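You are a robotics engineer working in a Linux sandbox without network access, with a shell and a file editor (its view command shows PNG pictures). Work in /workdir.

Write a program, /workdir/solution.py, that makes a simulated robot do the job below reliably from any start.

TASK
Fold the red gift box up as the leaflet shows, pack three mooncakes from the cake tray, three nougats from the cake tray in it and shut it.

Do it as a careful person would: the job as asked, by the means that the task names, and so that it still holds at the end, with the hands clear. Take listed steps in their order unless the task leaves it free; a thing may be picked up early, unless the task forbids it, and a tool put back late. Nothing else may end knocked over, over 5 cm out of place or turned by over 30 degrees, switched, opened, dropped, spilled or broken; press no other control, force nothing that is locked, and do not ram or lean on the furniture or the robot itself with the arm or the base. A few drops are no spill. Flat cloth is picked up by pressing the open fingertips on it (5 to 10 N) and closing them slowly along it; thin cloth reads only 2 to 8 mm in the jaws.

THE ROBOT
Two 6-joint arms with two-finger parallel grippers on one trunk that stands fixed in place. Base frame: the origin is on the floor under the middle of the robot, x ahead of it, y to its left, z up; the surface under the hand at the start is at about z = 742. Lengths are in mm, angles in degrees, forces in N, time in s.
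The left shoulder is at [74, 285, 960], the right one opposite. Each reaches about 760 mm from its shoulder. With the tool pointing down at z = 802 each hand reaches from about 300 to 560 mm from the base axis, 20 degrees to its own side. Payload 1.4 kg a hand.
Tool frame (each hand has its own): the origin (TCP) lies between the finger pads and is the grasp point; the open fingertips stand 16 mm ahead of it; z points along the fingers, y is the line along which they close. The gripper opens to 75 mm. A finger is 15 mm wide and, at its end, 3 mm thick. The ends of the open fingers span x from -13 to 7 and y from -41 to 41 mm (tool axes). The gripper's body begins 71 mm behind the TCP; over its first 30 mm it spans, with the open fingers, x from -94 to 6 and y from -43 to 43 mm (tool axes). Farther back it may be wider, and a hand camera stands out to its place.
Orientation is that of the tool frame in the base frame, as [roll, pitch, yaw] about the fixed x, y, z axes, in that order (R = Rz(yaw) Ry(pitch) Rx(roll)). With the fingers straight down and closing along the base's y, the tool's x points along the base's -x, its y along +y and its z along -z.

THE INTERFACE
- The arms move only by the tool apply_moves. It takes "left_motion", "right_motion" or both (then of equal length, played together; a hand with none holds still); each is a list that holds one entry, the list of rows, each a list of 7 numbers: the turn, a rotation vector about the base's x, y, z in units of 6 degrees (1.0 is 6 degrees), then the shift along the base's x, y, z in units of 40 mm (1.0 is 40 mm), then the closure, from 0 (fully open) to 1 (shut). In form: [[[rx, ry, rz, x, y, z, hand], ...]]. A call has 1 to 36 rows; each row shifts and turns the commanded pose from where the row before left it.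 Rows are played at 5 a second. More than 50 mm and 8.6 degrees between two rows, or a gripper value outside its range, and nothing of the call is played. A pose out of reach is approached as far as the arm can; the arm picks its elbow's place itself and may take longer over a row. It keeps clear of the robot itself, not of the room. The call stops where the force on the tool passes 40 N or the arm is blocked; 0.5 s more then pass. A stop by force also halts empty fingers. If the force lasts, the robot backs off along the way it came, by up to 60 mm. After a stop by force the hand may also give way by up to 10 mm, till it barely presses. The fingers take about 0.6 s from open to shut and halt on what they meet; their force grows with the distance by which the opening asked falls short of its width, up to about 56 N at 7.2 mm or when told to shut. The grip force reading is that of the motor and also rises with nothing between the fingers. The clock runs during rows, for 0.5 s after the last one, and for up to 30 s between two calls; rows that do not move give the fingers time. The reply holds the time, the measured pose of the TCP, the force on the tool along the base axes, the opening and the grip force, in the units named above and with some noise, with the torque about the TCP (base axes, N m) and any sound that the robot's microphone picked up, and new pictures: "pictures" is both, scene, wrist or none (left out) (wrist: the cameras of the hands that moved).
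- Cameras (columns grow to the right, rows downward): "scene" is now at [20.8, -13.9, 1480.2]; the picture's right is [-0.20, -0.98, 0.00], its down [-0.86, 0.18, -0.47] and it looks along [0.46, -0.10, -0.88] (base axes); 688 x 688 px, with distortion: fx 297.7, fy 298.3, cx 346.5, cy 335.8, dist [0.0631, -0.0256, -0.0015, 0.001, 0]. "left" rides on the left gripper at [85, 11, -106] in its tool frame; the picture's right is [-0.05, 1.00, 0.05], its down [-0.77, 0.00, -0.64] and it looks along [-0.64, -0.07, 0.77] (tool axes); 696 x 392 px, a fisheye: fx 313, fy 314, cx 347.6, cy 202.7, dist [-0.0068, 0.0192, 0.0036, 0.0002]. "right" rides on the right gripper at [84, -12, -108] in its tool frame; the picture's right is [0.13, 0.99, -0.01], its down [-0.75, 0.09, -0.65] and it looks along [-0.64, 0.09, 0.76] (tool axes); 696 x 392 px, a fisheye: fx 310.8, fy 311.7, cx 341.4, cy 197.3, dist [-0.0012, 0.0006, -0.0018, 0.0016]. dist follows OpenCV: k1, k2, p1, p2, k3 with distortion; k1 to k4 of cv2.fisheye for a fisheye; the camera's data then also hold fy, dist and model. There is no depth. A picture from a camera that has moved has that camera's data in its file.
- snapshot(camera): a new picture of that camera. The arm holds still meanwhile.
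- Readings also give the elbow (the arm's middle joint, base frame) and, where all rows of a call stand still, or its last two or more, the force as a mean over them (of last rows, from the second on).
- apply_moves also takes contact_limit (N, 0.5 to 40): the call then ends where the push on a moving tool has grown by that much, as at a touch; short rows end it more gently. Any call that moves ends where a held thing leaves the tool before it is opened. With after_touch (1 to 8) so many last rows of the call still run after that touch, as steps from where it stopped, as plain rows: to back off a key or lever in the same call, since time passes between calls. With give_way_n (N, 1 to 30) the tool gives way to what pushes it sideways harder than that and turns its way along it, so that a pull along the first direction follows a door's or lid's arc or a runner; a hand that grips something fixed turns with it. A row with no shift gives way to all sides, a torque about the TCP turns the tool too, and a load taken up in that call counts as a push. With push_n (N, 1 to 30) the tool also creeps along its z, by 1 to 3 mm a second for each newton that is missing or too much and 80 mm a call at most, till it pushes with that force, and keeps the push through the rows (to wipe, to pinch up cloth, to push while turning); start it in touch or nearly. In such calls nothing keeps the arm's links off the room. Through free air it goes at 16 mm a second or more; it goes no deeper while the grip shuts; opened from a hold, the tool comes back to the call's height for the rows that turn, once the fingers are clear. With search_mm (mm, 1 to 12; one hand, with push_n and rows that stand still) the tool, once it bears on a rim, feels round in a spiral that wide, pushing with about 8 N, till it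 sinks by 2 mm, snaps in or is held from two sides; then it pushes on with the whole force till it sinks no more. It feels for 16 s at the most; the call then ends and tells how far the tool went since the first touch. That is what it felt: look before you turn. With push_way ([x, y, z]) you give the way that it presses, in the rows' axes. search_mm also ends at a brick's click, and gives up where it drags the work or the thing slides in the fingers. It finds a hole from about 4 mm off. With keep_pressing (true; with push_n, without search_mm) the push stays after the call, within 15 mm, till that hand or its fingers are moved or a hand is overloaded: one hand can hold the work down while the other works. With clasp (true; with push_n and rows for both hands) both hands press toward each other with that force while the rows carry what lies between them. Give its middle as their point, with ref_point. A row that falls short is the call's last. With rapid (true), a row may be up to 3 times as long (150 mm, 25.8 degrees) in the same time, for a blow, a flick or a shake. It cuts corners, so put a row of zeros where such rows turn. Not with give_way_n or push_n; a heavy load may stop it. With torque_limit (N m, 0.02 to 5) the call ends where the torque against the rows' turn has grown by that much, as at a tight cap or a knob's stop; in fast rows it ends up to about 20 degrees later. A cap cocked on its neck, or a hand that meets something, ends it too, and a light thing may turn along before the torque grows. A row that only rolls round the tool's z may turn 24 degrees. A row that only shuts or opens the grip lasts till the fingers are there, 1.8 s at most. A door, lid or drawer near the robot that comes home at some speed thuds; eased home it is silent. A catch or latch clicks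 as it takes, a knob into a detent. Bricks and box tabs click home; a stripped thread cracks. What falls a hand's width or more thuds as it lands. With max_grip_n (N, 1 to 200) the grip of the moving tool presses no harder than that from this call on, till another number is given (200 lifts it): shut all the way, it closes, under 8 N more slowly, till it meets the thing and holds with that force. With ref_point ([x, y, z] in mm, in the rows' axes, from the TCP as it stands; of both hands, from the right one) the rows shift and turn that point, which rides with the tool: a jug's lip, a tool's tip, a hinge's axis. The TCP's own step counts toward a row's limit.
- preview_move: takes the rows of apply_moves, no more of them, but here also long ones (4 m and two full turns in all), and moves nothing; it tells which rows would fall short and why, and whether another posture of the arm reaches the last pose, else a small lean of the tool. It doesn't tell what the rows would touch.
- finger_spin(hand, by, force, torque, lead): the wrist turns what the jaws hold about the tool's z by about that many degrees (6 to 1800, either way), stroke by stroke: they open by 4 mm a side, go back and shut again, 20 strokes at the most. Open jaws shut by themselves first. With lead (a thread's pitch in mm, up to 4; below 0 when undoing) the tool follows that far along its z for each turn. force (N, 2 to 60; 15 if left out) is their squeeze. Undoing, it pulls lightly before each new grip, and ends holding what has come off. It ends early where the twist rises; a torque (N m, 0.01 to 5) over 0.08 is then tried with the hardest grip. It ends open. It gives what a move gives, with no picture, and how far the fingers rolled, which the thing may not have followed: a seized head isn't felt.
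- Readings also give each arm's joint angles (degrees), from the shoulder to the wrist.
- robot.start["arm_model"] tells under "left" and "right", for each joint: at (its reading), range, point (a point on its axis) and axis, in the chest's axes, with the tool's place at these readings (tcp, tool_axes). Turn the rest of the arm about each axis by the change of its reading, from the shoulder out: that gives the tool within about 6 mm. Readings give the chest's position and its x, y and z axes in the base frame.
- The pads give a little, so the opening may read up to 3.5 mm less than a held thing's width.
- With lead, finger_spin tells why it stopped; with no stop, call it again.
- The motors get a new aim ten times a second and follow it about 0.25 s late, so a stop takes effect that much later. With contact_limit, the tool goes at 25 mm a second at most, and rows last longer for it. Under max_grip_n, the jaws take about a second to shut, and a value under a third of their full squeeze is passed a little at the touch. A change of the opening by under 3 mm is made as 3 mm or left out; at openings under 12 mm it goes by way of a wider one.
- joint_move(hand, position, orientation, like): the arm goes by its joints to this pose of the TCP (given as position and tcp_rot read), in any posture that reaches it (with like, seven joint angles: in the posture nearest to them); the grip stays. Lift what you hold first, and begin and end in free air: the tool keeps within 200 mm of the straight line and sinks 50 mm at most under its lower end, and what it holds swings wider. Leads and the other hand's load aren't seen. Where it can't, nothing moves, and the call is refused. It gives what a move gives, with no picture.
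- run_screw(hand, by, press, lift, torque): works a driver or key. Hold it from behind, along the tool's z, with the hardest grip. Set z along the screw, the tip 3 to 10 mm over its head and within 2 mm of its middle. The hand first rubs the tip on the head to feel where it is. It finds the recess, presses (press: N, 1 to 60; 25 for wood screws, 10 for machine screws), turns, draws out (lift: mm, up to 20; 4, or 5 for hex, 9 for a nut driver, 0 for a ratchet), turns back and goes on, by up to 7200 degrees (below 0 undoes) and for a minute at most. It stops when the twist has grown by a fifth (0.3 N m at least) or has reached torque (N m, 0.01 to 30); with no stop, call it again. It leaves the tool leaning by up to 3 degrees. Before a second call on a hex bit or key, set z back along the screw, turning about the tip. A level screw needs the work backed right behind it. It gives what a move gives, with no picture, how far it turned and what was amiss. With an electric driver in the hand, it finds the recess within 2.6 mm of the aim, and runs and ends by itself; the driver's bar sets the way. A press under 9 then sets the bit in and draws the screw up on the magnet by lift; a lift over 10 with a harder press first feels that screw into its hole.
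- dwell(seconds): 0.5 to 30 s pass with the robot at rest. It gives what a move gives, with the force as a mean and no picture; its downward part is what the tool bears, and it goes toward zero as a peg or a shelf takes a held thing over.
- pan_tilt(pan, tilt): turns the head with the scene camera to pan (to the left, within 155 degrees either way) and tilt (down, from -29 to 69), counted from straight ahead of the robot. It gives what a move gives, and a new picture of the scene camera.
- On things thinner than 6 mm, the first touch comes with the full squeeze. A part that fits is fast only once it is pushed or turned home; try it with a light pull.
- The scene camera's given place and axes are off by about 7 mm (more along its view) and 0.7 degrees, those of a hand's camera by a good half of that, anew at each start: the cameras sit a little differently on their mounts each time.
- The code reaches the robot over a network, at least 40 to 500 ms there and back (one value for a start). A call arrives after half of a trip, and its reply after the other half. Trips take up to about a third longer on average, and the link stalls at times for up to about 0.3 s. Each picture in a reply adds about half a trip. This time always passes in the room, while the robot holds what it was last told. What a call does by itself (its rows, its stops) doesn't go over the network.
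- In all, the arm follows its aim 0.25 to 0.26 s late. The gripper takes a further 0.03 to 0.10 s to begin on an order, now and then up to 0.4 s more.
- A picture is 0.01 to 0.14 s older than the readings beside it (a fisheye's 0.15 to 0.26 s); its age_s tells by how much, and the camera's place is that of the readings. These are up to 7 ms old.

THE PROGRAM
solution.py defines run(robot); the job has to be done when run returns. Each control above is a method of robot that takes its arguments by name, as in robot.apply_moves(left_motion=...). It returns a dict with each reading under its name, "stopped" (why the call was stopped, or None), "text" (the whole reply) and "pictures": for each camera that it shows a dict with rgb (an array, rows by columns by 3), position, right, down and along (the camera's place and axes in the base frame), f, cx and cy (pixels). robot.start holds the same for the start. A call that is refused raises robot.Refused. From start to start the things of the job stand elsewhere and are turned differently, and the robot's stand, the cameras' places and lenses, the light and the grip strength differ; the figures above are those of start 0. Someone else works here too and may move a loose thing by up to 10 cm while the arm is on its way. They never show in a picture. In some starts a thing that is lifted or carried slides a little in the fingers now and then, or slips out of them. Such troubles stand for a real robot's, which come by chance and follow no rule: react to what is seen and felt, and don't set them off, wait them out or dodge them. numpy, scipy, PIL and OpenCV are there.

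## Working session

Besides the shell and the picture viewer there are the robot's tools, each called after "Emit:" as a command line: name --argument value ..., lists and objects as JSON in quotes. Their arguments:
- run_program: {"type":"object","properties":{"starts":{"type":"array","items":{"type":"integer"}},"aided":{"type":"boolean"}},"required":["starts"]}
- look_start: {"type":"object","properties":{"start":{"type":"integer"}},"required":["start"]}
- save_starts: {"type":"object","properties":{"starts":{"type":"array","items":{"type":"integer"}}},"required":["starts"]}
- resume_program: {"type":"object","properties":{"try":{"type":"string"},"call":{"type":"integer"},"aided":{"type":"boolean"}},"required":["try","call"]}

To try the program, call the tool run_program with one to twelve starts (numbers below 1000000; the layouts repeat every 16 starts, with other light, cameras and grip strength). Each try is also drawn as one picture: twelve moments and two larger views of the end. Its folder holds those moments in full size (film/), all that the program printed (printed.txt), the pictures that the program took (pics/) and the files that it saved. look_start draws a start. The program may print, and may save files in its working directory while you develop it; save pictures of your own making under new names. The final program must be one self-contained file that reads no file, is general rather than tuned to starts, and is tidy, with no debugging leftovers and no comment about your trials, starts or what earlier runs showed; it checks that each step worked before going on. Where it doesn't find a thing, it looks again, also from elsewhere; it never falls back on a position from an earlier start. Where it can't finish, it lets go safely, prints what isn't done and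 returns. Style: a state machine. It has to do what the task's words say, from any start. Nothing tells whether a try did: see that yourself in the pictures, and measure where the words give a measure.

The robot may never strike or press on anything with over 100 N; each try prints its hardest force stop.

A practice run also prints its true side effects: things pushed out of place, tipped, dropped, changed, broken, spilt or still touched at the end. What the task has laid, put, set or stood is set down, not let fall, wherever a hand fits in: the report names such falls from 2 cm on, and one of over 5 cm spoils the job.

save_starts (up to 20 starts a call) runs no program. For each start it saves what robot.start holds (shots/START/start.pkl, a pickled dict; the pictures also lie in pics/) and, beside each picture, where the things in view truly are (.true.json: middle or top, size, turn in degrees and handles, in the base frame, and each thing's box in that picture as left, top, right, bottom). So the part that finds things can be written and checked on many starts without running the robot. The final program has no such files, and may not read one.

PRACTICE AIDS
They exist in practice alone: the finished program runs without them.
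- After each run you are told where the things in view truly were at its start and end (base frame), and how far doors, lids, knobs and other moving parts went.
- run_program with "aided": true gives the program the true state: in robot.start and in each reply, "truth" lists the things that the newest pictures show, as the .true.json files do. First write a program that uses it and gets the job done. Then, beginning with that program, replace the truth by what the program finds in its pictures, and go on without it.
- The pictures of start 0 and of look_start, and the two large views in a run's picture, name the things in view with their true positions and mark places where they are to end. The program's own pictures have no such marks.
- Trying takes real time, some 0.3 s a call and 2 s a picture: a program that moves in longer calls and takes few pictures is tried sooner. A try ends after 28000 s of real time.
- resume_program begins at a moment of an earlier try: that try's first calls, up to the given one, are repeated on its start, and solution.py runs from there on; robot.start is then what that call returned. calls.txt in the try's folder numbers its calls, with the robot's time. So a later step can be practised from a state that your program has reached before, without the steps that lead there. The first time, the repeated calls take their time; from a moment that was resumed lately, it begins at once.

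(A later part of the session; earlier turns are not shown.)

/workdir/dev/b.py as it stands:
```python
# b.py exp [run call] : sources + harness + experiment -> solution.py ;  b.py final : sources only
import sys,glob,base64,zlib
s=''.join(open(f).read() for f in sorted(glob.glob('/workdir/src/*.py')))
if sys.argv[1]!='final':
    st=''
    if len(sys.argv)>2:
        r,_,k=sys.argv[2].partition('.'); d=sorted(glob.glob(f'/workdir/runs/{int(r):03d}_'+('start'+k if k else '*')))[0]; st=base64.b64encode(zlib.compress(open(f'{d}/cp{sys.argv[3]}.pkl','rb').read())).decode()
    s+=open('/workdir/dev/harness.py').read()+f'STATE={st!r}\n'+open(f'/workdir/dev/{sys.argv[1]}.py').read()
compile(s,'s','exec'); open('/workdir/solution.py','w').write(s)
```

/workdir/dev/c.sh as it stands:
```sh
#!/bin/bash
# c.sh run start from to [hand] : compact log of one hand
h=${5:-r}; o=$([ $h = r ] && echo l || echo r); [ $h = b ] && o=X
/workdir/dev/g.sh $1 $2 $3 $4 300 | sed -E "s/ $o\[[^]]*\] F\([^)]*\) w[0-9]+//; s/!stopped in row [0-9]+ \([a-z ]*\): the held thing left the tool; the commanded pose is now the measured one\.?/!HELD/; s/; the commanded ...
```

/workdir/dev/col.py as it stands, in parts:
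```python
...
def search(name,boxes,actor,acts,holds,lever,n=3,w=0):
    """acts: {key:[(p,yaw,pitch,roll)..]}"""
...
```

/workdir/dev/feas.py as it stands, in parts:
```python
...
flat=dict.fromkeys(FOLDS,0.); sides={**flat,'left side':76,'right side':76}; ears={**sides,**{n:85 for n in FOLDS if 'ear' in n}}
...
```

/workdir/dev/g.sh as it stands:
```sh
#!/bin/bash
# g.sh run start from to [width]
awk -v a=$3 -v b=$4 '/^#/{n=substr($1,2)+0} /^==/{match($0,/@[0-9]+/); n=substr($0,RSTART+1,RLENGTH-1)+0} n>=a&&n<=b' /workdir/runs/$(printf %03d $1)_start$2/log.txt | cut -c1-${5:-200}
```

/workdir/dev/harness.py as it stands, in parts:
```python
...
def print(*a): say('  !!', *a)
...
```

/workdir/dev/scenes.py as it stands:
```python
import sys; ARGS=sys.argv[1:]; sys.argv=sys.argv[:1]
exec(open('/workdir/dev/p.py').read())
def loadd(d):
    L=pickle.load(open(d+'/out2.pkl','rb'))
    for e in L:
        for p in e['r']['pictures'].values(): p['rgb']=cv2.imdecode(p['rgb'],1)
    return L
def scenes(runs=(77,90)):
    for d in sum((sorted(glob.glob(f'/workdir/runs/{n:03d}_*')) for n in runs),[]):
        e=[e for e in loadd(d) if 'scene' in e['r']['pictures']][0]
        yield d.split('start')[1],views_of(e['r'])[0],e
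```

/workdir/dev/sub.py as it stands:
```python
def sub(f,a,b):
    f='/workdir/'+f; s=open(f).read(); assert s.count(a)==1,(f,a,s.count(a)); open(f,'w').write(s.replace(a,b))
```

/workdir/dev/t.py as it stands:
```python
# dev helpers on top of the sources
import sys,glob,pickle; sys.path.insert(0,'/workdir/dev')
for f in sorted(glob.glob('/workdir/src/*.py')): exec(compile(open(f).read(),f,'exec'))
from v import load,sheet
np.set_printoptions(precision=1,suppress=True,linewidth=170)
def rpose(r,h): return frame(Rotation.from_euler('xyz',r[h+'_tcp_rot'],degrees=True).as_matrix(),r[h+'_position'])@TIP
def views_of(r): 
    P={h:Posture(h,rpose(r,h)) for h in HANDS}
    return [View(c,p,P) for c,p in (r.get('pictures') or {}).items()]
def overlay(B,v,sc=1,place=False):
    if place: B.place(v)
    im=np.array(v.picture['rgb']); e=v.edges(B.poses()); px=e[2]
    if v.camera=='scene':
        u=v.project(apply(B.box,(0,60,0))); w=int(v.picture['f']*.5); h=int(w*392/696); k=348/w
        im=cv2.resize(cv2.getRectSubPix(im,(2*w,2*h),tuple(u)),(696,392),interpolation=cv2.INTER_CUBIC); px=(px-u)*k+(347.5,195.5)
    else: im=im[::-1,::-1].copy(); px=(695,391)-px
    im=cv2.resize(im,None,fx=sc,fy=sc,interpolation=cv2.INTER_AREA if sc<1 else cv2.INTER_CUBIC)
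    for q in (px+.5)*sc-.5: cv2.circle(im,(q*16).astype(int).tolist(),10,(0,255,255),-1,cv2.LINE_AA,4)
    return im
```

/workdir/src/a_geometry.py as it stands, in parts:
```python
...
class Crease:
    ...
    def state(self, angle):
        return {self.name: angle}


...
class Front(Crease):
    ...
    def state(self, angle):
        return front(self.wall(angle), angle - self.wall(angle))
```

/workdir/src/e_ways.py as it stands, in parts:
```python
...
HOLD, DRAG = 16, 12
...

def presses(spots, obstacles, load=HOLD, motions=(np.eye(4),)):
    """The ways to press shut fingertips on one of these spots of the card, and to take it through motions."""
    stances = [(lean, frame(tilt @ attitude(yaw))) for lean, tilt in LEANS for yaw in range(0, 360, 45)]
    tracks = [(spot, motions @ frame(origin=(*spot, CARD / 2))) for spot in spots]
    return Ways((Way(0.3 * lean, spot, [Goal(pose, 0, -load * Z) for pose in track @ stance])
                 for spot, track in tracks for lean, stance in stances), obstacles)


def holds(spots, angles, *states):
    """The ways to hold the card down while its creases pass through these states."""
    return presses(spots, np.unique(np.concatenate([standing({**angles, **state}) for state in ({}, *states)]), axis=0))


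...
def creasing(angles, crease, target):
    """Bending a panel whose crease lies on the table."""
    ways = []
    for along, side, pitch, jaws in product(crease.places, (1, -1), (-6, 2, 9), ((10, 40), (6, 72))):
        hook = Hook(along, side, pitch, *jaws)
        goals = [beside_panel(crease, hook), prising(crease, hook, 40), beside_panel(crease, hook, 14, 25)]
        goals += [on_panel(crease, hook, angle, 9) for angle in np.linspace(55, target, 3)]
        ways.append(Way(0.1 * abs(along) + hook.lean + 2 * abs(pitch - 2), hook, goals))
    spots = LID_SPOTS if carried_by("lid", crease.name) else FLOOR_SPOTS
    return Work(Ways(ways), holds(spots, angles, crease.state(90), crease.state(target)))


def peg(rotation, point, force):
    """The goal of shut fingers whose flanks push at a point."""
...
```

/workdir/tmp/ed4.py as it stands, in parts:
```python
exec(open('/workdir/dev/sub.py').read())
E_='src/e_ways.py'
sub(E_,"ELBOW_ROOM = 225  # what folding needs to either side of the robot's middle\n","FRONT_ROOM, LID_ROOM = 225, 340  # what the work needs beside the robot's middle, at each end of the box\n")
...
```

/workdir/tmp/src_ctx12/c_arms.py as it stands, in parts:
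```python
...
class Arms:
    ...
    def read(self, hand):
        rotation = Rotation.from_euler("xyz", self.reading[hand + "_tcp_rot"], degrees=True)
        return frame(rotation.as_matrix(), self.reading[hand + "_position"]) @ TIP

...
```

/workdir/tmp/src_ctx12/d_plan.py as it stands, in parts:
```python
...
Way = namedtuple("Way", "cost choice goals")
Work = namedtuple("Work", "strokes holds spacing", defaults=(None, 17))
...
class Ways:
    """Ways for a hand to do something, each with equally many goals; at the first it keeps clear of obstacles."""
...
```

```bash
cd /workdir && dev/c.sh 97 32 572 672 r | grep -v "^   sv\|^   tray\|^==" | awk '{ if ($0 ~ /^#/ && $0 !~ /!/) {z=$4; sub(/\]/,"",z); if ($NF==last && z+0<10) next; last=$NF} print}' | cut -c1-110; dev/c.sh 97 44 494 510 r | grep -v "^   sv\|^   tray\|^==" | cut -c1-110;  dev/c.sh 97 46 660 674 r | grep -v "^   sv\|^   tray\|^==" | cut -c1-110; grep -B1 "has slipped" runs/097_start36/log.txt | grep " cake [mn]" | tr '\n' ';'
```

```text
#572 r[27 -424 5] F(1 -0 0) w60
#575 r[29 -424 7] F(1 -1 0) w44
#576 r[29 -424 38] F(-0 -0 -2) w44
#577 r[-47 -25 71] F(1 -0 -0) w44
   cake n (-3,2,0) 44 0.54 e(-6,-8,13)
#580 r[-43 -26 5] F(-2 -0 1) w52
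#581 r[-44 -27 74] F(-0 1 -2) w52
   cake n (12,10,0) 44 0.44 e(6,-0,5)
#583 r[-198 -602 252] F(1 -3 2) w73
#586 r[-111 -96 146] F(-2 -2 0) w73
#588 r[-45 -11 53] F(0 0 1) w73
   cake n (3,-10,0) 36 0.57 e(1,-6,-2)
#590 r[-42 -21 32] F(0 -1 3) w58
#591 r[-42 -22 17] F(-5 -1 26) w52
#592 r[-42 -22 15] F(-3 0 29) w52
#593 r[-40 -20 20] F(0 1 4) w1
#594 r[-38 -16 21] F(-3 -1 4) w52
  !! take cake: the fingers did not close on the cake
#595 r[-38 -15 21] F(1 1 3) w52
#596 r[-38 -15 35] F(0 0 -2) w52
#597 r[-27 -14 48] F(-1 -1 -1) w52
#598 r[-72 -169 157] F(-0 0 0) w75
#603 r[-114 -87 148] F(0 -0 0) w75
#605 r[-45 -30 53] F(0 0 1) w75
   cake n (-2,3,0) 39 0.64 e(-5,7,-13)
#607 r[-46 -25 33] F(-1 -0 1) w54
#608 r[-46 -27 16] F(-6 -2 26) w54
#609 r[-46 -28 14] F(-6 -2 29) w54
#610 r[-44 -25 19] F(-1 -0 6) w45
#611 r[-47 -26 49] F(-1 -1 0) w29
#612 r[-48 -26 71] F(0 0 0) w0
   cake n (-11,-8,0) 46 0.15 e(-18,-0,5)
  !! place cake: the cake has slipped
#614 r[-47 -26 70] F(0 -1 -0) w22
#615 r[-47 -26 84] F(0 -0 -1) w22
#616 r[-35 -24 99] F(-2 0 -0) w22
#617 r[-73 -167 158] F(2 2 1) w75
#621 r[-201 -604 253] F(-0 -2 1) w75
#624 r[-112 -116 149] F(-2 -1 1) w75
#626 r[-43 -31 54] F(1 -0 0) w75
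   cake n (-2,6,0) 38 0.56 e(-4,10,-21)
#628 r[-200 -605 252] F(0 2 -2) w75
#631 r[-114 -115 149] F(-0 -0 1) w75
#633 r[-43 -31 53] F(1 -0 1) w75
   cake n (-3,5,0) 37 0.56 e(-5,9,-17)
#635 r[-47 -25 32] F(-1 -1 1) w52
#636 r[-46 -27 16] F(-6 -4 26) w52
#637 r[-46 -28 14] F(-6 -3 29) w52
#638 r[-43 -27 19] F(0 1 5) w47
#639 r[-44 -25 19] F(-3 -2 6) w52 B(395,-29,-4)
  !! take cake: the fingers did not close on the cake
#640 r[-44 -25 20] F(-2 -0 4) w52
#641 r[-45 -26 33] F(-0 0 -1) w52
#642 r[-33 -25 47] F(-0 0 -1) w52
#643 r[-72 -168 158] F(4 2 1) w74
#648 r[-114 -100 148] F(-3 -2 -1) w74
#650 r[-41 -30 54] F(-0 0 1) w74
   cake n (-4,6,0) 37 0.56 e(-6,10,-16)
#652 r[-201 -604 254] F(-0 5 -3) w74
#653 r[-201 -604 254] F(-0 3 -2) w74
#656 r[-110 -112 148] F(-2 -2 -0) w74
#658 r[-41 -29 53] F(-0 -0 1) w74
   cake n (-4,6,0) 37 0.52 e(-6,10,-17)
#660 r[-46 -23 32] F(1 0 1) w52
#661 r[-45 -25 16] F(-4 -4 24) w52
#662 r[-45 -26 15] F(-6 -2 29) w52
#663 r[-44 -23 18] F(-2 -2 1) w0 B(393,-32,-4)
#664 r[-46 -24 18] F(-0 1 -1) w52
  !! take cake: the fingers did not close on the cake
#665 r[-46 -23 17] F(0 0 -0) w52
#666 r[-47 -23 31] F(-0 -0 -2) w52
#667 r[-35 -22 45] F(1 2 -0) w52
#668 r[-73 -167 157] F(1 0 0) w73
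#494 r[111 -337 3] F(0 -0 1) w63
#495 r[111 -336 2] F(1 0 1) w63
#496 r[111 -336 1] F(-0 -0 4) w63
#497 r[111 -336 1] F(-2 0 7) w63
#498 r[113 -336 4] F(-1 0 0) w48
#499 r[113 -336 34] F(4 -0 -4) w48
#500 r[52 -27 71] F(-3 -2 -0) w48
   cake n (3,-0,0) 49 0.16 e(3,2,3)
  !! place cake: the cake has slipped
#505 r[-51 -175 160] F(3 2 0) w48
#510 r[52 -28 72] F(-2 -2 0) w48
   cake n (2,-2,0) 49 0.23 e(1,1,-8)
  !! place cake: the cake has slipped
#660 r[180 485 3] F(-4 2 12) w66
#661 r[179 486 6] F(-0 1 0) w51
#662 r[179 485 38] F(1 0 -2) w51
#663 r[54 -27 72] F(-1 -0 1) w51
   cake n (-0,3,0) 52 0.51 e(7,-1,10)
#665 r[56 -26 6] F(0 -0 0) w51
#666 r[55 -26 6] F(-2 -3 1) w59
#667 r[56 -26 74] F(-0 -1 -2) w59
   cake n (10,12,0) 52 0.44 e(17,9,6)
#669 r[351 593 267] F(-1 3 -2) w74
#672 r[129 30 148] F(-2 -2 -1) w74
  !! take cake: the hands have no room for this
#674 r[129 30 147] F(2 3 0) w74
   cake n (3,-1,0) 50 0.26 e(4,-6,-5);   cake n (4,1,0) 51 0.29 e(5,-3,-0);   cake n (5,1,0) 51 0.29 e(5,-3,-2);   cake n (3,1,0) 50 0.27 e(3,-4,-2);   cake n (3,1,0) 50 0.28 e(3,-4,-2);   cake n (3,1,0) 50 0.29 e(4,-4,-1);   cake n (3,1,0) 50 0.29 e(3,-4,-2);   cake n (3,0,0) 50 0.28 e(3,-4,-2);   cake n (-1,-1,0) 50 0.29 e(-1,-6,0);   cake n (2,-0,0) 50 0.25 e(4,-6,-5);
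```

```bash
cd /workdir && sed -n '/^def make_wrapper/,/^def cake_balls/p' src/bb_things.py; cat dev/p.py dev/pk.py
```

```text
def make_wrapper():
    """Points on a cake of size one, with their normals and areas; the band on its top counts against its colour."""
    def scatter(count):
        return [((index + 0.5) / count - 0.5, (index * 0.618034 + 0.5 / count) % 1 - 0.5) for index in range(count)]

    patches = [((x, y, 1), Z, (-0.3 if 0.24 < x < 0.47 and abs(y) < 0.45 else 1) / 144) for x, y in scatter(144)]
    for normal in (X, Y, -X, -Y):
        patches += [(normal / 2 + x * np.cross(normal, Z) + (y + 0.5) * Z, normal, CAKE_SHAPE[2] / 55) for x, y in scatter(55)]
    return [np.array(column, float) for column in zip(*patches)]


WRAPPER_PLACE, WRAPPER_NORMAL, WRAPPER_AREA = make_wrapper()
RIM_NORMAL = np.repeat([X, Y, -X, -Y], 17, 0)
RIM_PLACE = RIM_NORMAL / 2 + scaled(np.tile(np.linspace(-0.42, 0.42, 17), 4), np.cross(Z, RIM_NORMAL))


def fit_cake(view, guess, spread, sizes=7):
    """The cake near a guess that fits a picture best."""
    colour, sight = view.colours[guess.kind], unit(view.pose[:3, 3] - guess.foot)
    around = guess.foot + WRAPPER_PLACE * (guess.size * CAKE_SHAPE + (spread, spread, 0))
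    full = max(np.percentile(sample(colour, view.project(around)), 93), 0.25)
    votes = np.clip(6 * colour / full - 2.7, -1, 1) * np.maximum(view.clear, colour > full / 2)

    def score(trials):
        turns, sizes = turn(Z, -trials[:, 3]), trials[:, 4]
        points = trials[:, None, :3] + sizes[:, None, None] * (WRAPPER_PLACE * CAKE_SHAPE) @ turns
        shown = np.maximum(WRAPPER_NORMAL @ turns @ sight, 0) * WRAPPER_AREA
        return dot(sample(votes, view.project(points)), shown) * (sizes / guess.size) ** 2

    best, match = climb(score, np.r_[guess.foot, 0, guess.size], (spread, spread, 0, 200, sizes))
    return Cake(guess.kind, best[:3], *best[3:], match)


def find_cakes(view, floor):
    """The cakes that a picture shows, best first: patches of their colour that are as large as a cake and no larger."""
    grid, cakes = table_grid(floor, 4), []
    for kind in KINDS:
        patch = np.float32(sample(view.colours[kind], view.project(grid + 17 * Z)) > 0.17)
        fill = cv2.blur(patch, (9, 9)) * (cv2.dilate(cv2.blur(patch, (31, 31)), disc(35)) < 0.8) * (grid[..., 0] < 750)
        while fill.max() > 0.45:
            place = grid.reshape(-1, 3)[fill.argmax()]
            cake = fit_cake(view, Cake(kind, place, 0, CAKE_SIZE, 0), 12)
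            cakes += [cake] * int(cake.match > 0.3 and all(length(cake.foot - known.foot) > 36 for known in cakes))
            fill[length(grid - cake.foot) < 40] = 0
    return sorted(cakes, key=lambda cake: -cake.match)


def cake_balls(cakes):
# p.py run call[-call][:cams] ... [-s scale] [-o overlay] [-z zoom on tips]
exec(open('/workdir/dev/t.py').read())
def load2(n):
    L=pickle.load(open(sorted(glob.glob('/workdir/runs/%03d_start%s'%(int(str(n).split('.')[0]),(str(n)+'.*').split('.')[1])))[0]+'/out2.pkl','rb'))
    for e in L:
        for p in e['r']['pictures'].values(): p['rgb']=cv2.imdecode(p['rgb'],1)
    return L
def belief(b):
    B=Belief(); B.__dict__.update(pickle.loads(b)); return B
if __name__=='__main__' and len(sys.argv)>2:
    a=sys.argv[1:]; sc=.7; ov='-o' in a; zo='-z' in a; a=[x for x in a if x not in('-o','-z')]
    if '-s' in a: k=a.index('-s'); sc=float(a[k+1]); a=a[:k]
    L=load2(a[0]); ims=[];lab=[]
    for s in a[1:]:
        i,_,c=s.partition(':'); lo,_,hi=i.partition('-'); lo=int(lo); hi=int(hi or lo)
        for k,e in enumerate(L):
            if lo<=e['n']<=hi:
                F=[x['fits'][-1][1] for x in L[k:]+L[k::-1] if 'fits' in x]
                for v in views_of(e['r']):
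                    if c and v.camera[0] not in c: continue
                    if ov: im=overlay(belief(F[0]),v,sc,True)
                    else:
                        im=v.picture['rgb']
                        if v.camera=='scene':
                            t=e['T'].get('red gift box'); u=v.project(np.array(t['centre'] if t else [400,100,742])+[20,60,20]); w=int(v.picture['f']*.5); im=cv2.resize(cv2.getRectSubPix(im,(2*w,2*int(w*392/696)),tuple(u)),(696,392),interpolation=cv2.INTER_CUBIC)
                        elif zo: im=cv2.resize(cv2.getRectSubPix(im,(174,98),tuple(v.project(v.postures[v.camera].pose[:3,3])))[::-1,::-1],(696,392),interpolation=cv2.INTER_CUBIC)
                        else: im=im[::-1,::-1]
                        im=cv2.resize(im,None,fx=sc,fy=sc,interpolation=cv2.INTER_AREA if sc<1 else cv2.INTER_CUBIC)
                    ims.append(im); lab.append('%d %s'%(e['n'],v.camera[0]))
    sheet(ims,min(len(ims),max(1,int(2.1/sc))),labels=lab)
# after-placement fits on logged pictures
exec(open('/workdir/dev/scenes.py').read())
import re,os
for k in ARGS[1:]:
    d='/workdir/runs/%03d_start%s'%(int(ARGS[0]),k); L={e['n']:e for e in loadd(d)}; o=[]
    for n in map(int,re.findall(r'== place cake @(\d+)',open(d+'/log.txt').read())):
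        e=L[n]
        if not e['B']: continue
        cps=sorted(int(f[2:-4]) for f in os.listdir(d) if f.startswith('cp')); st=pickle.load(open(d+'/cp%d.pkl'%max(c for c in cps if c<n),'rb'))[4]
        B=belief(e['B']); v=B.place(views_of(e['r'])[0]); P=[Cake(*c[2]) for c in st['packed']]; cake=Cake(*st['carried'][2])
        for c in P: v.hide(apply(B.box,c.foot+1.04*c.size*CAKE_SHAPE*WRAPPER_PLACE))
        place=cell(cake.kind,(1-sum(c.kind==cake.kind for c in P))*(cake.size+3)*np.sign(B.box[0,0]))
        s=fit_cake(v,cake._replace(foot=apply(B.box,place)),12,.5); f=apply(np.linalg.inv(B.box),s.foot)
        b=e['T']['red gift box']; TB=frame(turn(Z,b['yaw']),b['centre']); T=[apply(np.linalg.inv(TB),np.array(t['centre'])) for t in e['r'].get('truth') or [] if t['name']==cake.kind]
        t=min(T,key=lambda t:length(t-place),default=place*np.nan)
        o.append('%d %s%.0f fit(%.0f,%.0f) %.2f true(%.0f,%.0f)'%(n,cake.kind[0],place[0],*(f-place)[:2],s.match,*(t-place)[:2]))
    print(k,' | '.join(o))
```

```bash
cd /workdir && python dev/p.py 97.44 501 491 -s .6 && cp tmp/a.png tmp/a1.png && python dev/p.py 97.32 582 589 -s .6 && cp tmp/a.png tmp/a2.png && python dev/p.py 97.46 668 673 -s .6 && cp tmp/a.png tmp/a3.png && python dev/p.py 97.41 708 714 -s .6 && python -c "
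import cv2,numpy as np
I=[cv2.imread('/workdir/tmp/'+f+'.png') for f in ('a1','a2','a3','a')]; print([i.shape for i in I]); w=max(i.shape[1] for i in I)
cv2.imwrite('/workdir/tmp/b.png',np.vstack([np.pad(i,((0,0),(0,w-i.shape[1]),(0,0))) for i in I]))"; python dev/pk.py 97 32 33 36 37 41 42 43 45 46 47 | sed -E 's/[0-9]{3} ([mn])/\1/g; s/fit//g; s/true/t/g'
```

```text
[(235, 418, 3), (235, 836, 3), (235, 836, 3), (235, 836, 3)]
32 m48 (8,2) 0.61 t(-4,1) | n48 (-3,2) 0.69 t(-3,-1) | m0 (10,1) 0.42 t(1,-1) | n0 (4,-0) 0.74 t(1,-0) | m-48 (-4,1) 0.46 t(-1,1) | n-48 (11,11) 0.45 t(2,-0) | n-49 (5,-8) 0.36 t(6,-16)
33 n55 (-1,-2) 0.78 t(-2,-2) | m54 (1,0) 0.68 t(-2,1) | n0 (0,2) 0.57 t(1,-1) | n-55 (12,-1) 0.51 t(4,-2) | m0 (6,1) 0.52 t(3,-1) | m-54 (12,1) 0.25 t(3,-1)
36 n53 (13,10) -0.43 t(5,3) | n53 (13,10) -0.22 t(5,-1) | n53 (13,11) -0.27 t(5,1) | n53 (13,11) -0.29 t(7,0) | n53 (13,11) -0.27 t(6,1) | n53 (13,11) -0.28 t(6,-1) | n53 (13,11) -0.26 t(7,0) | n53 (13,11) -0.29 t(6,-1) | n53 (13,10) -0.20 t(8,0) | n53 (2,-1) 0.67 t(2,-2) | m49 (0,1) 0.69 t(-7,-3) | m0 (8,-1) 0.54 t(-4,-2) | n0 (4,0) 0.67 t(5,-3) | n-53 (12,2) -0.35 t(58,-3) | n-53 (12,-1) 0.27 t(-2,-2) | m-49 (-1,-0) 0.44 t(-0,-2)
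37 m52 (4,2) 0.76 t(-1,2) | n52 (1,1) 0.79 t(1,-1) | n0 (4,0) 0.54 t(5,-1) | n-52 (6,1) 0.53 t(2,-1) | m0 (1,0) 0.76 t(-1,-1) | m-52 (7,-9) 0.48 t(-1,-2)
41 m55 (-9,2) 0.70 t(-8,-0) | n47 (-5,2) 0.80 t(-3,-1) | n0 (2,2) 0.63 t(3,-2) | n-47 (3,-0) 0.61 t(3,-2) | m0 (2,0) 0.65 t(2,1)
42 n48 (-3,1) 0.76 t(-2,1) | n0 (-5,1) 0.66 t(-3,1) | n-48 (2,-0) 0.52 t(4,-2) | m50 (-2,0) 0.76 t(-2,-0) | m0 (-4,0) 0.65 t(-3,-1) | m-50 (5,-10) 0.49 t(0,-0)
43 m51 (-4,0) 0.88 t(-7,-2) | m0 (-0,0) 0.68 t(-2,-2) | n55 (-5,3) 0.73 t(-2,-0) | m-51 (6,1) 0.53 t(-1,-1) | n0 (1,2) 0.75 t(-0,-0) | n-54 (8,3) 0.66 t(0,-2)
45 m54 (2,-1) 0.74 t(-3,-3) | n51 (-2,12) 0.64 t(-4,-2) | n0 (-3,1) 0.60 t(0,-1) | n-48 (4,-1) 0.68 t(-0,-1) | m0 (0,-1) 0.67 t(-2,-2) | m-54 (5,-2) 0.36 t(4,-2)
46 m-53 (-0,-2) 0.63 t(2,-1) | n-55 (0,-3) 0.73 t(1,-2) | m-0 (-7,-1) 0.65 t(3,-0) | n-0 (-2,-0) 0.72 t(-3,0) | m54 (-7,-1) 0.33 t(-1,1) | n55 (-12,-10) 0.44 t(-1,0)
47 n48 (-2,1) 0.72 t(-1,-2) | m52 (2,2) 0.84 t(-2,-1) | n0 (3,1) 0.57 t(4,-2) | n-49 (9,-1) 0.64 t(2,-2) | m0 (2,-0) 0.65 t(1,-1) | m-52 (2,-2) 0.57 t(0,-3)
```

View /workdir/tmp/b.png

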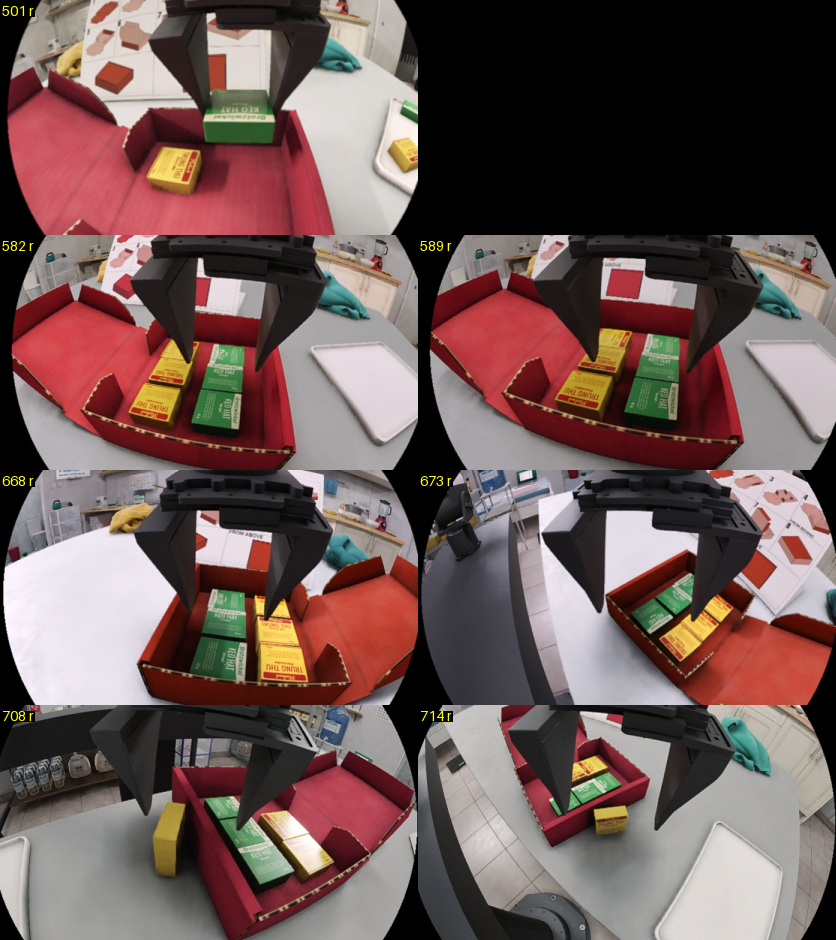

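```bash
cd /workdir && for d in runs/097_start*; do s=${d##*start}; grep -B3 "passed its limit" $d/log.txt | grep "^#" | grep -B1 "passed its limit" | grep -v "^--" | sed -E "s/!stopped in row ([0-9]+) \((.)[a-z ]*\).*stop\)/!\2\1/; s/(-?[0-9]+)\.[0-9]([] ])/\1\2/g; s/rgb=\(([-0-9]+,[-0-9]+),[0-9]+,([-0-9]+),0\)/B(\1,\2)/; s/^/$s /" | cut -c1-120; done
```

```text
36 #124 l[108 66 34] F(12 5 -2) w71 r[-80 61 2] F(-4 -3 23) w0 rgb=(441,3,761,33,5) rs=12
36 #126 l[111 66 35] F(-0 1 1) w70 r[-80 62 2] F(-3 -4 6) w0 !r3; the commanded pose is now the measured one B(440,1,33)
36 #383 l[73 227 -0] F(6 -1 18) w0 r[-90 226 23] F(-13 -7 -0) w71 rgb=(415,-55,758,7,4) llw=14 rlw=4
36 #385 l[77 225 3] F(-5 -1 4) w0 r[-97 227 25] F(-2 -6 1) w70 !l4; the commanded pose is now the measured one B(416,-54
36 #407 iw=100
36 #408 l[73 223 3] F(-3 -0 3) w0 r[-101 213 25] F(-3 -6 -0) w70 !l4; the commanded pose is now the measured one B(415,-
40 #139 l[109 33 35] F(15 -0 -3) w70 r[-77 25 -0] F(-4 -0 22) w0 rgb=(392,94,752,6,5) rs=15 bw=2 fw=1
40 #141 l[109 34 35] F(7 -3 -1) w72 r[-76 30 1] F(0 -1 4) w0 !r3; the commanded pose is now the measured one B(392,94,6)
40 #161 l[121 0 -0] F(7 -4 6) w72
40 #162 l[105 -0 31] F(-6 3 0) w69 r[-75 -1 1] F(-1 0 5) w0 !r19; the commanded pose is now the measured one B(389,90,7)
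41 #80 r[-128 31 -1] F(-3 -3 6) w74
41 #81 l[73 28 1] F(-2 1 3) w0 r[-111 30 19] F(-0 1 1) w72 !l15; the commanded pose is now the measured one B(526,36,28)
41 #115 r[-127 -0 -0] F(-1 -2 8) w72
41 #116 l[72 0 2] F(4 -1 4) w0 r[-109 -2 26] F(0 2 -0) w69 !l18; the commanded pose is now the measured one B(477,33,30)
41 #474 l[2 303 29] F(-0 12 -0) w70 r[-5 147 -1] F(1 -5 20) w0 B(406,-58,8) lf=7 lid=7
41 #476 l[0 309 30] F(-3 1 0) w70 r[-1 151 1] F(1 0 3) w0 !r4; the commanded pose is now the measured one B(407,-56,8) l
42 #352 r[50 -54 -1] F(-3 -2 7) w0
42 #353 l[-74 135 1] F(-1 2 10) w0 r[119 -122 -1] F(4 2 2) w0 !l17; the commanded pose is now the measured one B(439,-68
43 #437 rgb=(463,-25,757,12,3)
43 #438 l[77 223 2] F(1 1 3) w0 r[-112 211 27] F(-2 -3 0) w38 !l3; the commanded pose is now the measured one B(463,-24,
43 #467 l[75 229 -1] F(-1 0 20) w0 r[-113 215 2] F(2 6 2) w70
43 #468 l[79 225 3] F(-0 -1 3) w0 r[-101 211 27] F(-1 -4 -0) w38 !l10; the commanded pose is now the measured one B(468,
44 #329 l[73 227 -1] F(6 -1 20) w0 r[-92 212 29] F(-8 5 -2) w70 rgb=(429,-98,744,4,3) llw=15 rlw=3
44 #331 l[79 223 3] F(2 -0 4) w0 r[-94 211 28] F(-1 -1 0) w72 !l3; the commanded pose is now the measured one B(429,-97,
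45 #416 l[-98 219 32] F(-11 4 -1) w71 r[72 193 -4] F(4 -2 19) w0 rgb=(357,-104,755,-10,5) llw=13 rlw=5
45 #418 l[-99 217 32] F(-3 1 -0) w70 r[73 198 -0] F(-1 -0 3) w0 !r3; the commanded pose is now the measured one B(357,-1
46 #105 l[125 -0 2] F(-2 2 6) w72
46 #106 l[103 -5 34] F(3 -1 -2) w70 r[-76 32 0] F(0 -0 5) w0 !r19; the commanded pose is now the measured one B(421,133,
46 #346 rfe=141 rs=90
46 #348 l[59 -63 51] F(2 2 15) w48 r[38 63 1] F(0 -1 2) w0 !l1; the commanded pose is now the measured one B(371,117,163
47 #330 l[-112 250 -0] F(5 0 8) w70
47 #331 l[-77 266 24] F(3 -1 -0) w70 r[81 199 1] F(9 6 1) w0 !r19; the commanded pose is now the measured one B(395,-11,
```

```bash
cd /workdir && dev/c.sh 97 40 470 497 b | cut -c1-150; cat dev/scenes.py | head -30
```

```text
#470 l[-7 69 15] F(1 -0 -3) w0 B(343,58,8)
#471 l[-32 84 153] F(-4 2 -2) w75 r[-79 -236 157] F(1 0 0) w75
   sv 0.91 (335,63,10)e(-8,5,2,2) fw=90 wt=90(82) iw=90(98) ls=87 lfe=89 rs=92(89) rbe=120(76)
== roll front @474 t=1176 cpu=332
   slide (360,-30,0)
#475 l[59 254 67] F(0 1 1) w0 r[-49 0 71] F(0 -0 1) w0 rlw=0
   ways l(60,250)0 r(-50,0)14
#478 l[59 253 17] F(0 -0 2) w0 r[-49 -0 20] F(-0 -1 1) w0
#479 l[59 252 3] F(0 0 1) w0 r[-49 -0 4] F(-1 -3 1) w0
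#480 l[57 253 0] F(-3 -1 5) w0 r[-50 -1 1] F(-2 -3 2) w0
#481 l[58 253 0] F(2 2 5) w0 r[-50 -1 0] F(-0 1 3) w0
#482 l[58 253 -0] F(-3 -0 11) w0 r[-50 -1 0] F(0 0 5) w0
#483 r[-50 -1 0] F(-2 -2 8) w0
#484 l[89 152 -2] F(-6 10 22) w0 r[-38 -103 -0] F(-1 4 8) w0 B(366,-26,4)
#485 l[105 129 -2] F(-9 10 19) w0 r[-41 -114 -0] F(-3 -1 10) w0 B(369,-42,1)
#486 l[104 132 14] F(1 1 -1) w0 r[-41 -115 18] F(1 0 -4) w0 B(369,-42,0)
#487 l[-69 163 155] F(1 0 -1) w73 r[-69 -159 158] F(-0 1 -1) w73
   sv 0.96 (364,-35,2)e(-5,7,2,2) wt=90(82) rbe=120(76)
  !! crease lid: the hands have no room for this
== crease lid @490 t=1229 cpu=371
#491 l[-65 174 153] F(3 -2 1) w73 r[-80 -150 158] F(0 0 0) w73
#492 l[-65 176 167] F(3 -2 1) w73 r[-79 -150 172] F(-0 0 -1) w73
#493 l[-53 177 181] F(-4 2 -2) w73 r[-68 -151 187] F(-0 0 -1) w73
#494 l[-65 165 157] F(0 1 0) w73 r[-81 -157 157] F(2 1 0) w73
   sv 0.95 (363,-35,2)e(-6,7,2,2) wt=90(82) rbe=121(76)
== recover @497 t=1254 cpu=373
  !! crease lid: the hands have no room for this
import sys; ARGS=sys.argv[1:]; sys.argv=sys.argv[:1]
exec(open('/workdir/dev/p.py').read())
def loadd(d):
    L=pickle.load(open(d+'/out2.pkl','rb'))
    for e in L:
        for p in e['r']['pictures'].values(): p['rgb']=cv2.imdecode(p['rgb'],1)
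    return L
def scenes(runs=(77,90)):
    for d in sum((sorted(glob.glob(f'/workdir/runs/{n:03d}_*')) for n in runs),[]):
        e=[e for e in loadd(d) if 'scene' in e['r']['pictures']][0]
        yield d.split('start')[1],views_of(e['r'])[0],e
```

```bash
cd /workdir && cat > dev/lev.py <<'E'
# prise result against the holder's lever
import sys,glob,re,collections
R=collections.defaultdict(list)
for run in sys.argv[1:]:
  for d in sorted(glob.glob(f'/workdir/runs/{int(run):03d}_*')):
    t=open(d+'/log.txt').read()
    for m in re.finditer(r'   ways (.)\((-?\d+),(-?\d+),(-?\d+),(\d+),(\d+)\)\d+ .\((-?\d+),(-?\d+)\)(\d+)\n(.*?)\n==',t,re.S):
        h=m[1]; x,y=int(m[7]),int(m[8]); body=m[10]
        p=re.search(r' '+h+r'\[(\S+) (\S+) ',body)
        if not p: continue
        ax,ay=float(p[1]),float(p[2])
        name,lever=('iw',87-y) if ay<-150 else ('lf',y-140) if ay>330 else (('rlw',x+97) if ax>0 else ('llw',97-x)) if ay>150 else ('rs',x+101) if ax>0 else ('ls',101-x)
        A=[int(v) for v in re.findall(' '+name+r'=(-?\d+)',body)]
        k=next((i for i in range(len(A)-1) if A[i+1]<A[i]-3),len(A)-1); first=A[k] if A else 0
        if first>100: first=0
        tilt=max([float(v) for v in re.findall(r'rgb=\([^)]*,([\d.]+)\)',body)]+[0])
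        R[name.lstrip('lr') if name!='lf' else name,lever].append('%d%s%s%s'%(first,'T'*(tilt>1),'!'*('limit' in body),'' if max(A+[0])>(40 if name=='iw' else 110) else 'x'))
for k in sorted(R): print(k,' '.join(R[k]))
E
python dev/lev.py 97; cat dev/feas.py
```

```text
('iw', 25) 13x 20x 18x 0x 18x 2x 15x 16x 2x 16x 15x 13x -1x 14x 18x 14x
('lf', 12) 8x 11 9
('s', 25) 52 45 18T 13T 54 12T!x 14T 7x 54T 46 15T!x 0!x 79 0!x 5!x 53T 12T 14T 14T 43 0 0!x 44 41T
('s', 63) 45 43 46T 40 45 80 42
('w', 21) 14T 12Tx 46T 12T!x 15T!x 14T 0x 0x 0x 0x 0 14T 0 13Tx 12T!x 12T!x 48T 13T!x 13T!x 12Tx 43 14T 1!x 36
('w', 59) 39 41 38 39 41 47 39 48 42 44 39 38
('w', 97) 0x 0x 0x 0x 0x 0x 0!x 0x 0x 0x 0x 0x 0x
('w', 135) 0x
import sys; A=sys.argv[1:]
exec(open('/workdir/dev/t.py').read())
import time
flat=dict.fromkeys(FOLDS,0.); sides={**flat,'left side':76,'right side':76}; ears={**sides,**{n:85 for n in FOLDS if 'ear' in n}}
knee={**ears,**front(54,33)}; lat={**ears,**{n:90 for n in FOLDS if 'side' in n or 'front' in n or n in('wall top','inner wall')}}
lid={**lat,'left lid wing':95,'right lid wing':95,'lid flap':84}; up={**lid,'back wall':27}
_cr=creasing; creasing=lambda a,n,t:_cr(a,Front(a) if n=='inner wall' else Crease(a,n),t)
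W={'near':lambda:creasing(flat,'left side',140),'far':lambda:creasing(flat,'right side',140),
 **{ab:(lambda n=n:tucking(sides,n,138)) for ab,n in (('lfe','left front ear'),('lbe','left back ear'),('rfe','right front ear'),('rbe','right back ear'))},
 'knee':lambda:creasing(ears,'inner wall',152),'roll':lambda:rolling(knee),'lw':lambda:creasing(lat,'left lid wing',159),'rw':lambda:creasing(lat,'right lid wing',159),'flap':lambda:creasing({**lid,'lid flap':0},'lid flap',140),
 'bw':lambda:hoisting(lid),'shut':lambda:shutting(up),'rot':lambda:sliding(flat,about(np.array([0,70.,0]),Z,-wrapped(YAW,180) or 10),NOTHING)}
room=Room(Table(np.array([Y,X]),np.array([-900,100])),NOTHING,[])
if __name__=='__main__':
  for YAW in map(float,A[0].split(',')):
    names=A[1:] or list(W); ys=range(-150,301,75); xs=range(480,319,-40); cols=[]; t=time.time()
    for n in names:
        w=W[n](); cols.append([''.join((lambda p:'.' if not p.ways else str(min(int(p.cost/10),9)))(plan(w,frame(turn(Z,YAW),(x,y,743)),room)) for y in ys) for x in xs])
    print('%3d '%YAW+' '.join('%-7s'%n for n in names),'%.0fs'%(time.time()-t))
    for i,x in enumerate(xs): print(x,' '.join(c[i] for c in cols))
```

```bash
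cd /workdir && sed -i "s/('lf',y-140) if ay>330/('lf',y-140) if ay>295/" dev/lev.py && python dev/lev.py 96 97 | grep "lf\|iw"; cat > tmp/ed5.py <<'E'
exec(open('/workdir/dev/sub.py').read())
E_='src/e_ways.py'
sub(E_,'''def presses(spots, obstacles, load=HOLD, motions=(np.eye(4),)):''','''def presses(spots, obstacles, load=HOLD, motions=(np.eye(4),), cost=lambda spot: 0):''')
sub(E_,'Way(0.3 * lean, spot,','Way(0.3 * lean + cost(spot), spot,')
sub(E_,'''def holds(spots, angles, *states):''','''def holds(spots, angles, *states, **costs):''')
sub(E_,'for state in ({}, *states)]), axis=0))','for state in ({}, *states)]), axis=0), **costs)')
sub(E_,'''    return Work(Ways(ways), holds(spots, angles, crease.state(90), crease.state(target)))


def peg''','''    farthest = (spots @ crease.flat[:2]).min()

    def weakness(spot):  # held at its far edge, the card tips up instead of bending
        return 1.5 * max(farthest + 36 - spot @ crease.flat[:2], 0)

    return Work(Ways(ways), holds(spots, angles, crease.state(90), crease.state(target), cost=weakness))


def peg''')
E
python dev/feas.py -15,0,20 near far knee lw rw flap > tmp/f0.txt; python tmp/ed5.py; python dev/b.py full; python dev/feas.py -15,0,20 near far knee lw rw flap > tmp/f1.txt; paste tmp/f0.txt tmp/f1.txt | expand -t 60
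```

```text
('iw', 25) 11x 11x 11x 10x 12x 11x -1x 11x 10x 13x 20x 18x 0x 18x 2x 15x 16x 2x 16x 15x 13x -1x 14x 18x 14x
('lf', 12) 10x 10 10 12 9 12 10 9x 8x 51 0 12 10 7!x 11 11 8x 58x 0 12 9 14 22
-15 near    far     knee    lw      rw      flap    7s      -15 near    far     knee    lw      rw      flap    7s
480 77655.. ....... 11113.. ....... ....... 436....         480 87659.. ....... 43224.. ....... ....... 658....
440 67545.. 4...... 111116. 6...... ....... 212....         440 66545.. 4...... 332227. 7...... ....... 445....
400 4223359 344..78 111113. 56..... ....... 1119...         400 4444459 355..99 432224. 56..... ....... 4459...
360 8853479 2235447 111111. 347.... ....... 1114...         360 9964579 3335449 433222. 559.... ....... 4559...
320 ....... 334558. 222222. 2259... 7668... 1112...         320 ....... 334558. 655444. 5459... 7668... 4557...
  0 near    far     knee    lw      rw      flap    9s        0 near    far     knee    lw      rw      flap    9s
480 87778.. ....... 1112... 7...... ....... 113....         480 87878.. ....... 5434... 8...... ....... 445....
440 76767.. ....... 11112.. 6...... ....... 1115...         440 87878.. ....... 54334.. 8...... ....... 4447...
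400 67776.. 3464334 111116. 55..... 4337... 1114...         400 777779. 4464445 544327. 67..... 5459... 4445...
360 ....... 3494334 111112. 569.... 4447... 1111...         360 ....... 3494334 554324. 679.... 6447... 4445...
320 ....... 3454345 111111. ....... 4479... 1112...         320 ....... 5555569 664422. ....... 5699... 4445...
 20 near    far     knee    lw      rw      flap    9s       20 near    far     knee    lw      rw      flap    8s
480 54346.. ....5.. 3225... 117.... 3233... 1113...         480 54457.. ....5.. 6666... 338.... 4444... 4446...
440 22346.. ...5438 2112... 99..... 2233... 1113...         440 43456.. ...6449 6656... 99..... 3333... 4445...
400 221135. ..33323 21112.. ....... 4456... 2222...         400 334456. ..44424 66655.. ....... 5556... 5555...
360 223445. 5332222 32112.. ....... ...8... 4444...         360 444666. 6532233 66654.. ....... ...9... 7777...
320 ....... 4543335 331112. ....... ....... 6666...         320 ....... 6543335 677645. ....... ....... 9999...
```

```bash
cd /workdir && for a in "37 287 311" "40 375 399" "42 245 268" "45 283 305" "33 290 313"; do set -- $a; echo "-- $1"; dev/c.sh 97 $1 $2 $3 b | grep "iw=\|wt=\|B(\|!" | grep -v "^   sv" | cut -c1-140 | head -7; done
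```

```text
-- 37
#290 l[-2 65 -1] F(-4 5 21) w0 r[3 -117 63] F(7 4 -1) w53 fw=1 wt=-1
#291 B(375,39,28)
#300 l[-1 64 -0] F(-2 2 20) w0 r[7 -114 62] F(5 2 -1) w53 wt=0
#301 B(376,39,28)
-- 40
#379 l[-5 66 -0] F(0 1 20) w0 r[7 -119 66] F(-1 -1 -2) w52 B(343,55,7) iw=-1
#388 l[-5 66 -0] F(1 2 19) w0 r[9 -116 65] F(-4 -3 0) w52 wt=4 iw=0
#394 l[-6 68 -0] F(0 -1 19) w0 r[-0 -118 103] F(-0 0 -1) w37 wt=5
#396 l[-35 64 158] F(1 0 -1) w75 r[-81 -252 157] F(1 0 0) w75 iw=2
-- 42
#249 l[-2 62 1] F(-2 3 18) w0 r[9 -117 68] F(-4 -1 0) w52 B(404,17,-8) fw=1 iw=-1
#257 l[-1 62 1] F(2 2 18) w0 r[10 -115 66] F(-0 0 -0) w53 fw=0 wt=3 iw=0
#263 l[-1 64 0] F(-2 0 18) w0 r[0 -117 103] F(0 -1 -1) w37 wt=5
#265 l[-109 43 157] F(2 -1 0) w74 r[-67 -271 159] F(2 2 0) w73 iw=2
-- 45
#287 l[-3 64 0] F(-1 1 17) w0 r[7 -114 67] F(-5 -3 0) w53 B(389,34,-10) fw=1
#294 l[-2 64 0] F(-1 3 16) w0 r[10 -113 68] F(3 0 0) w53 B(389,37,-10) rbe=83 fw=0 wt=1 iw=-1
-- 33
#293 l[-4 66 -0] F(0 1 19) w0 r[5 -120 64] F(4 1 -2) w52 B(374,-4,4) fw=1 iw=-1
#302 l[-4 66 -0] F(0 2 23) w0 r[3 -119 62] F(-2 -1 -1) w52 B(374,-3,4) fw=0 wt=4 iw=0 rfe=82
#303 B(374,-4,4)
#306 l[-6 69 -1] F(-0 1 22) w0 r[1 -27 78] F(-0 -1 7) w25 B(374,-3,4) iw=20 wt=55 fw=83 rfe=97 lfe=93
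#308 l[-6 69 -1] F(1 1 24) w0 r[-0 -117 101] F(0 0 -2) w37 iw=9 wt=31 fw=46 rfe=83 lfe=86
```

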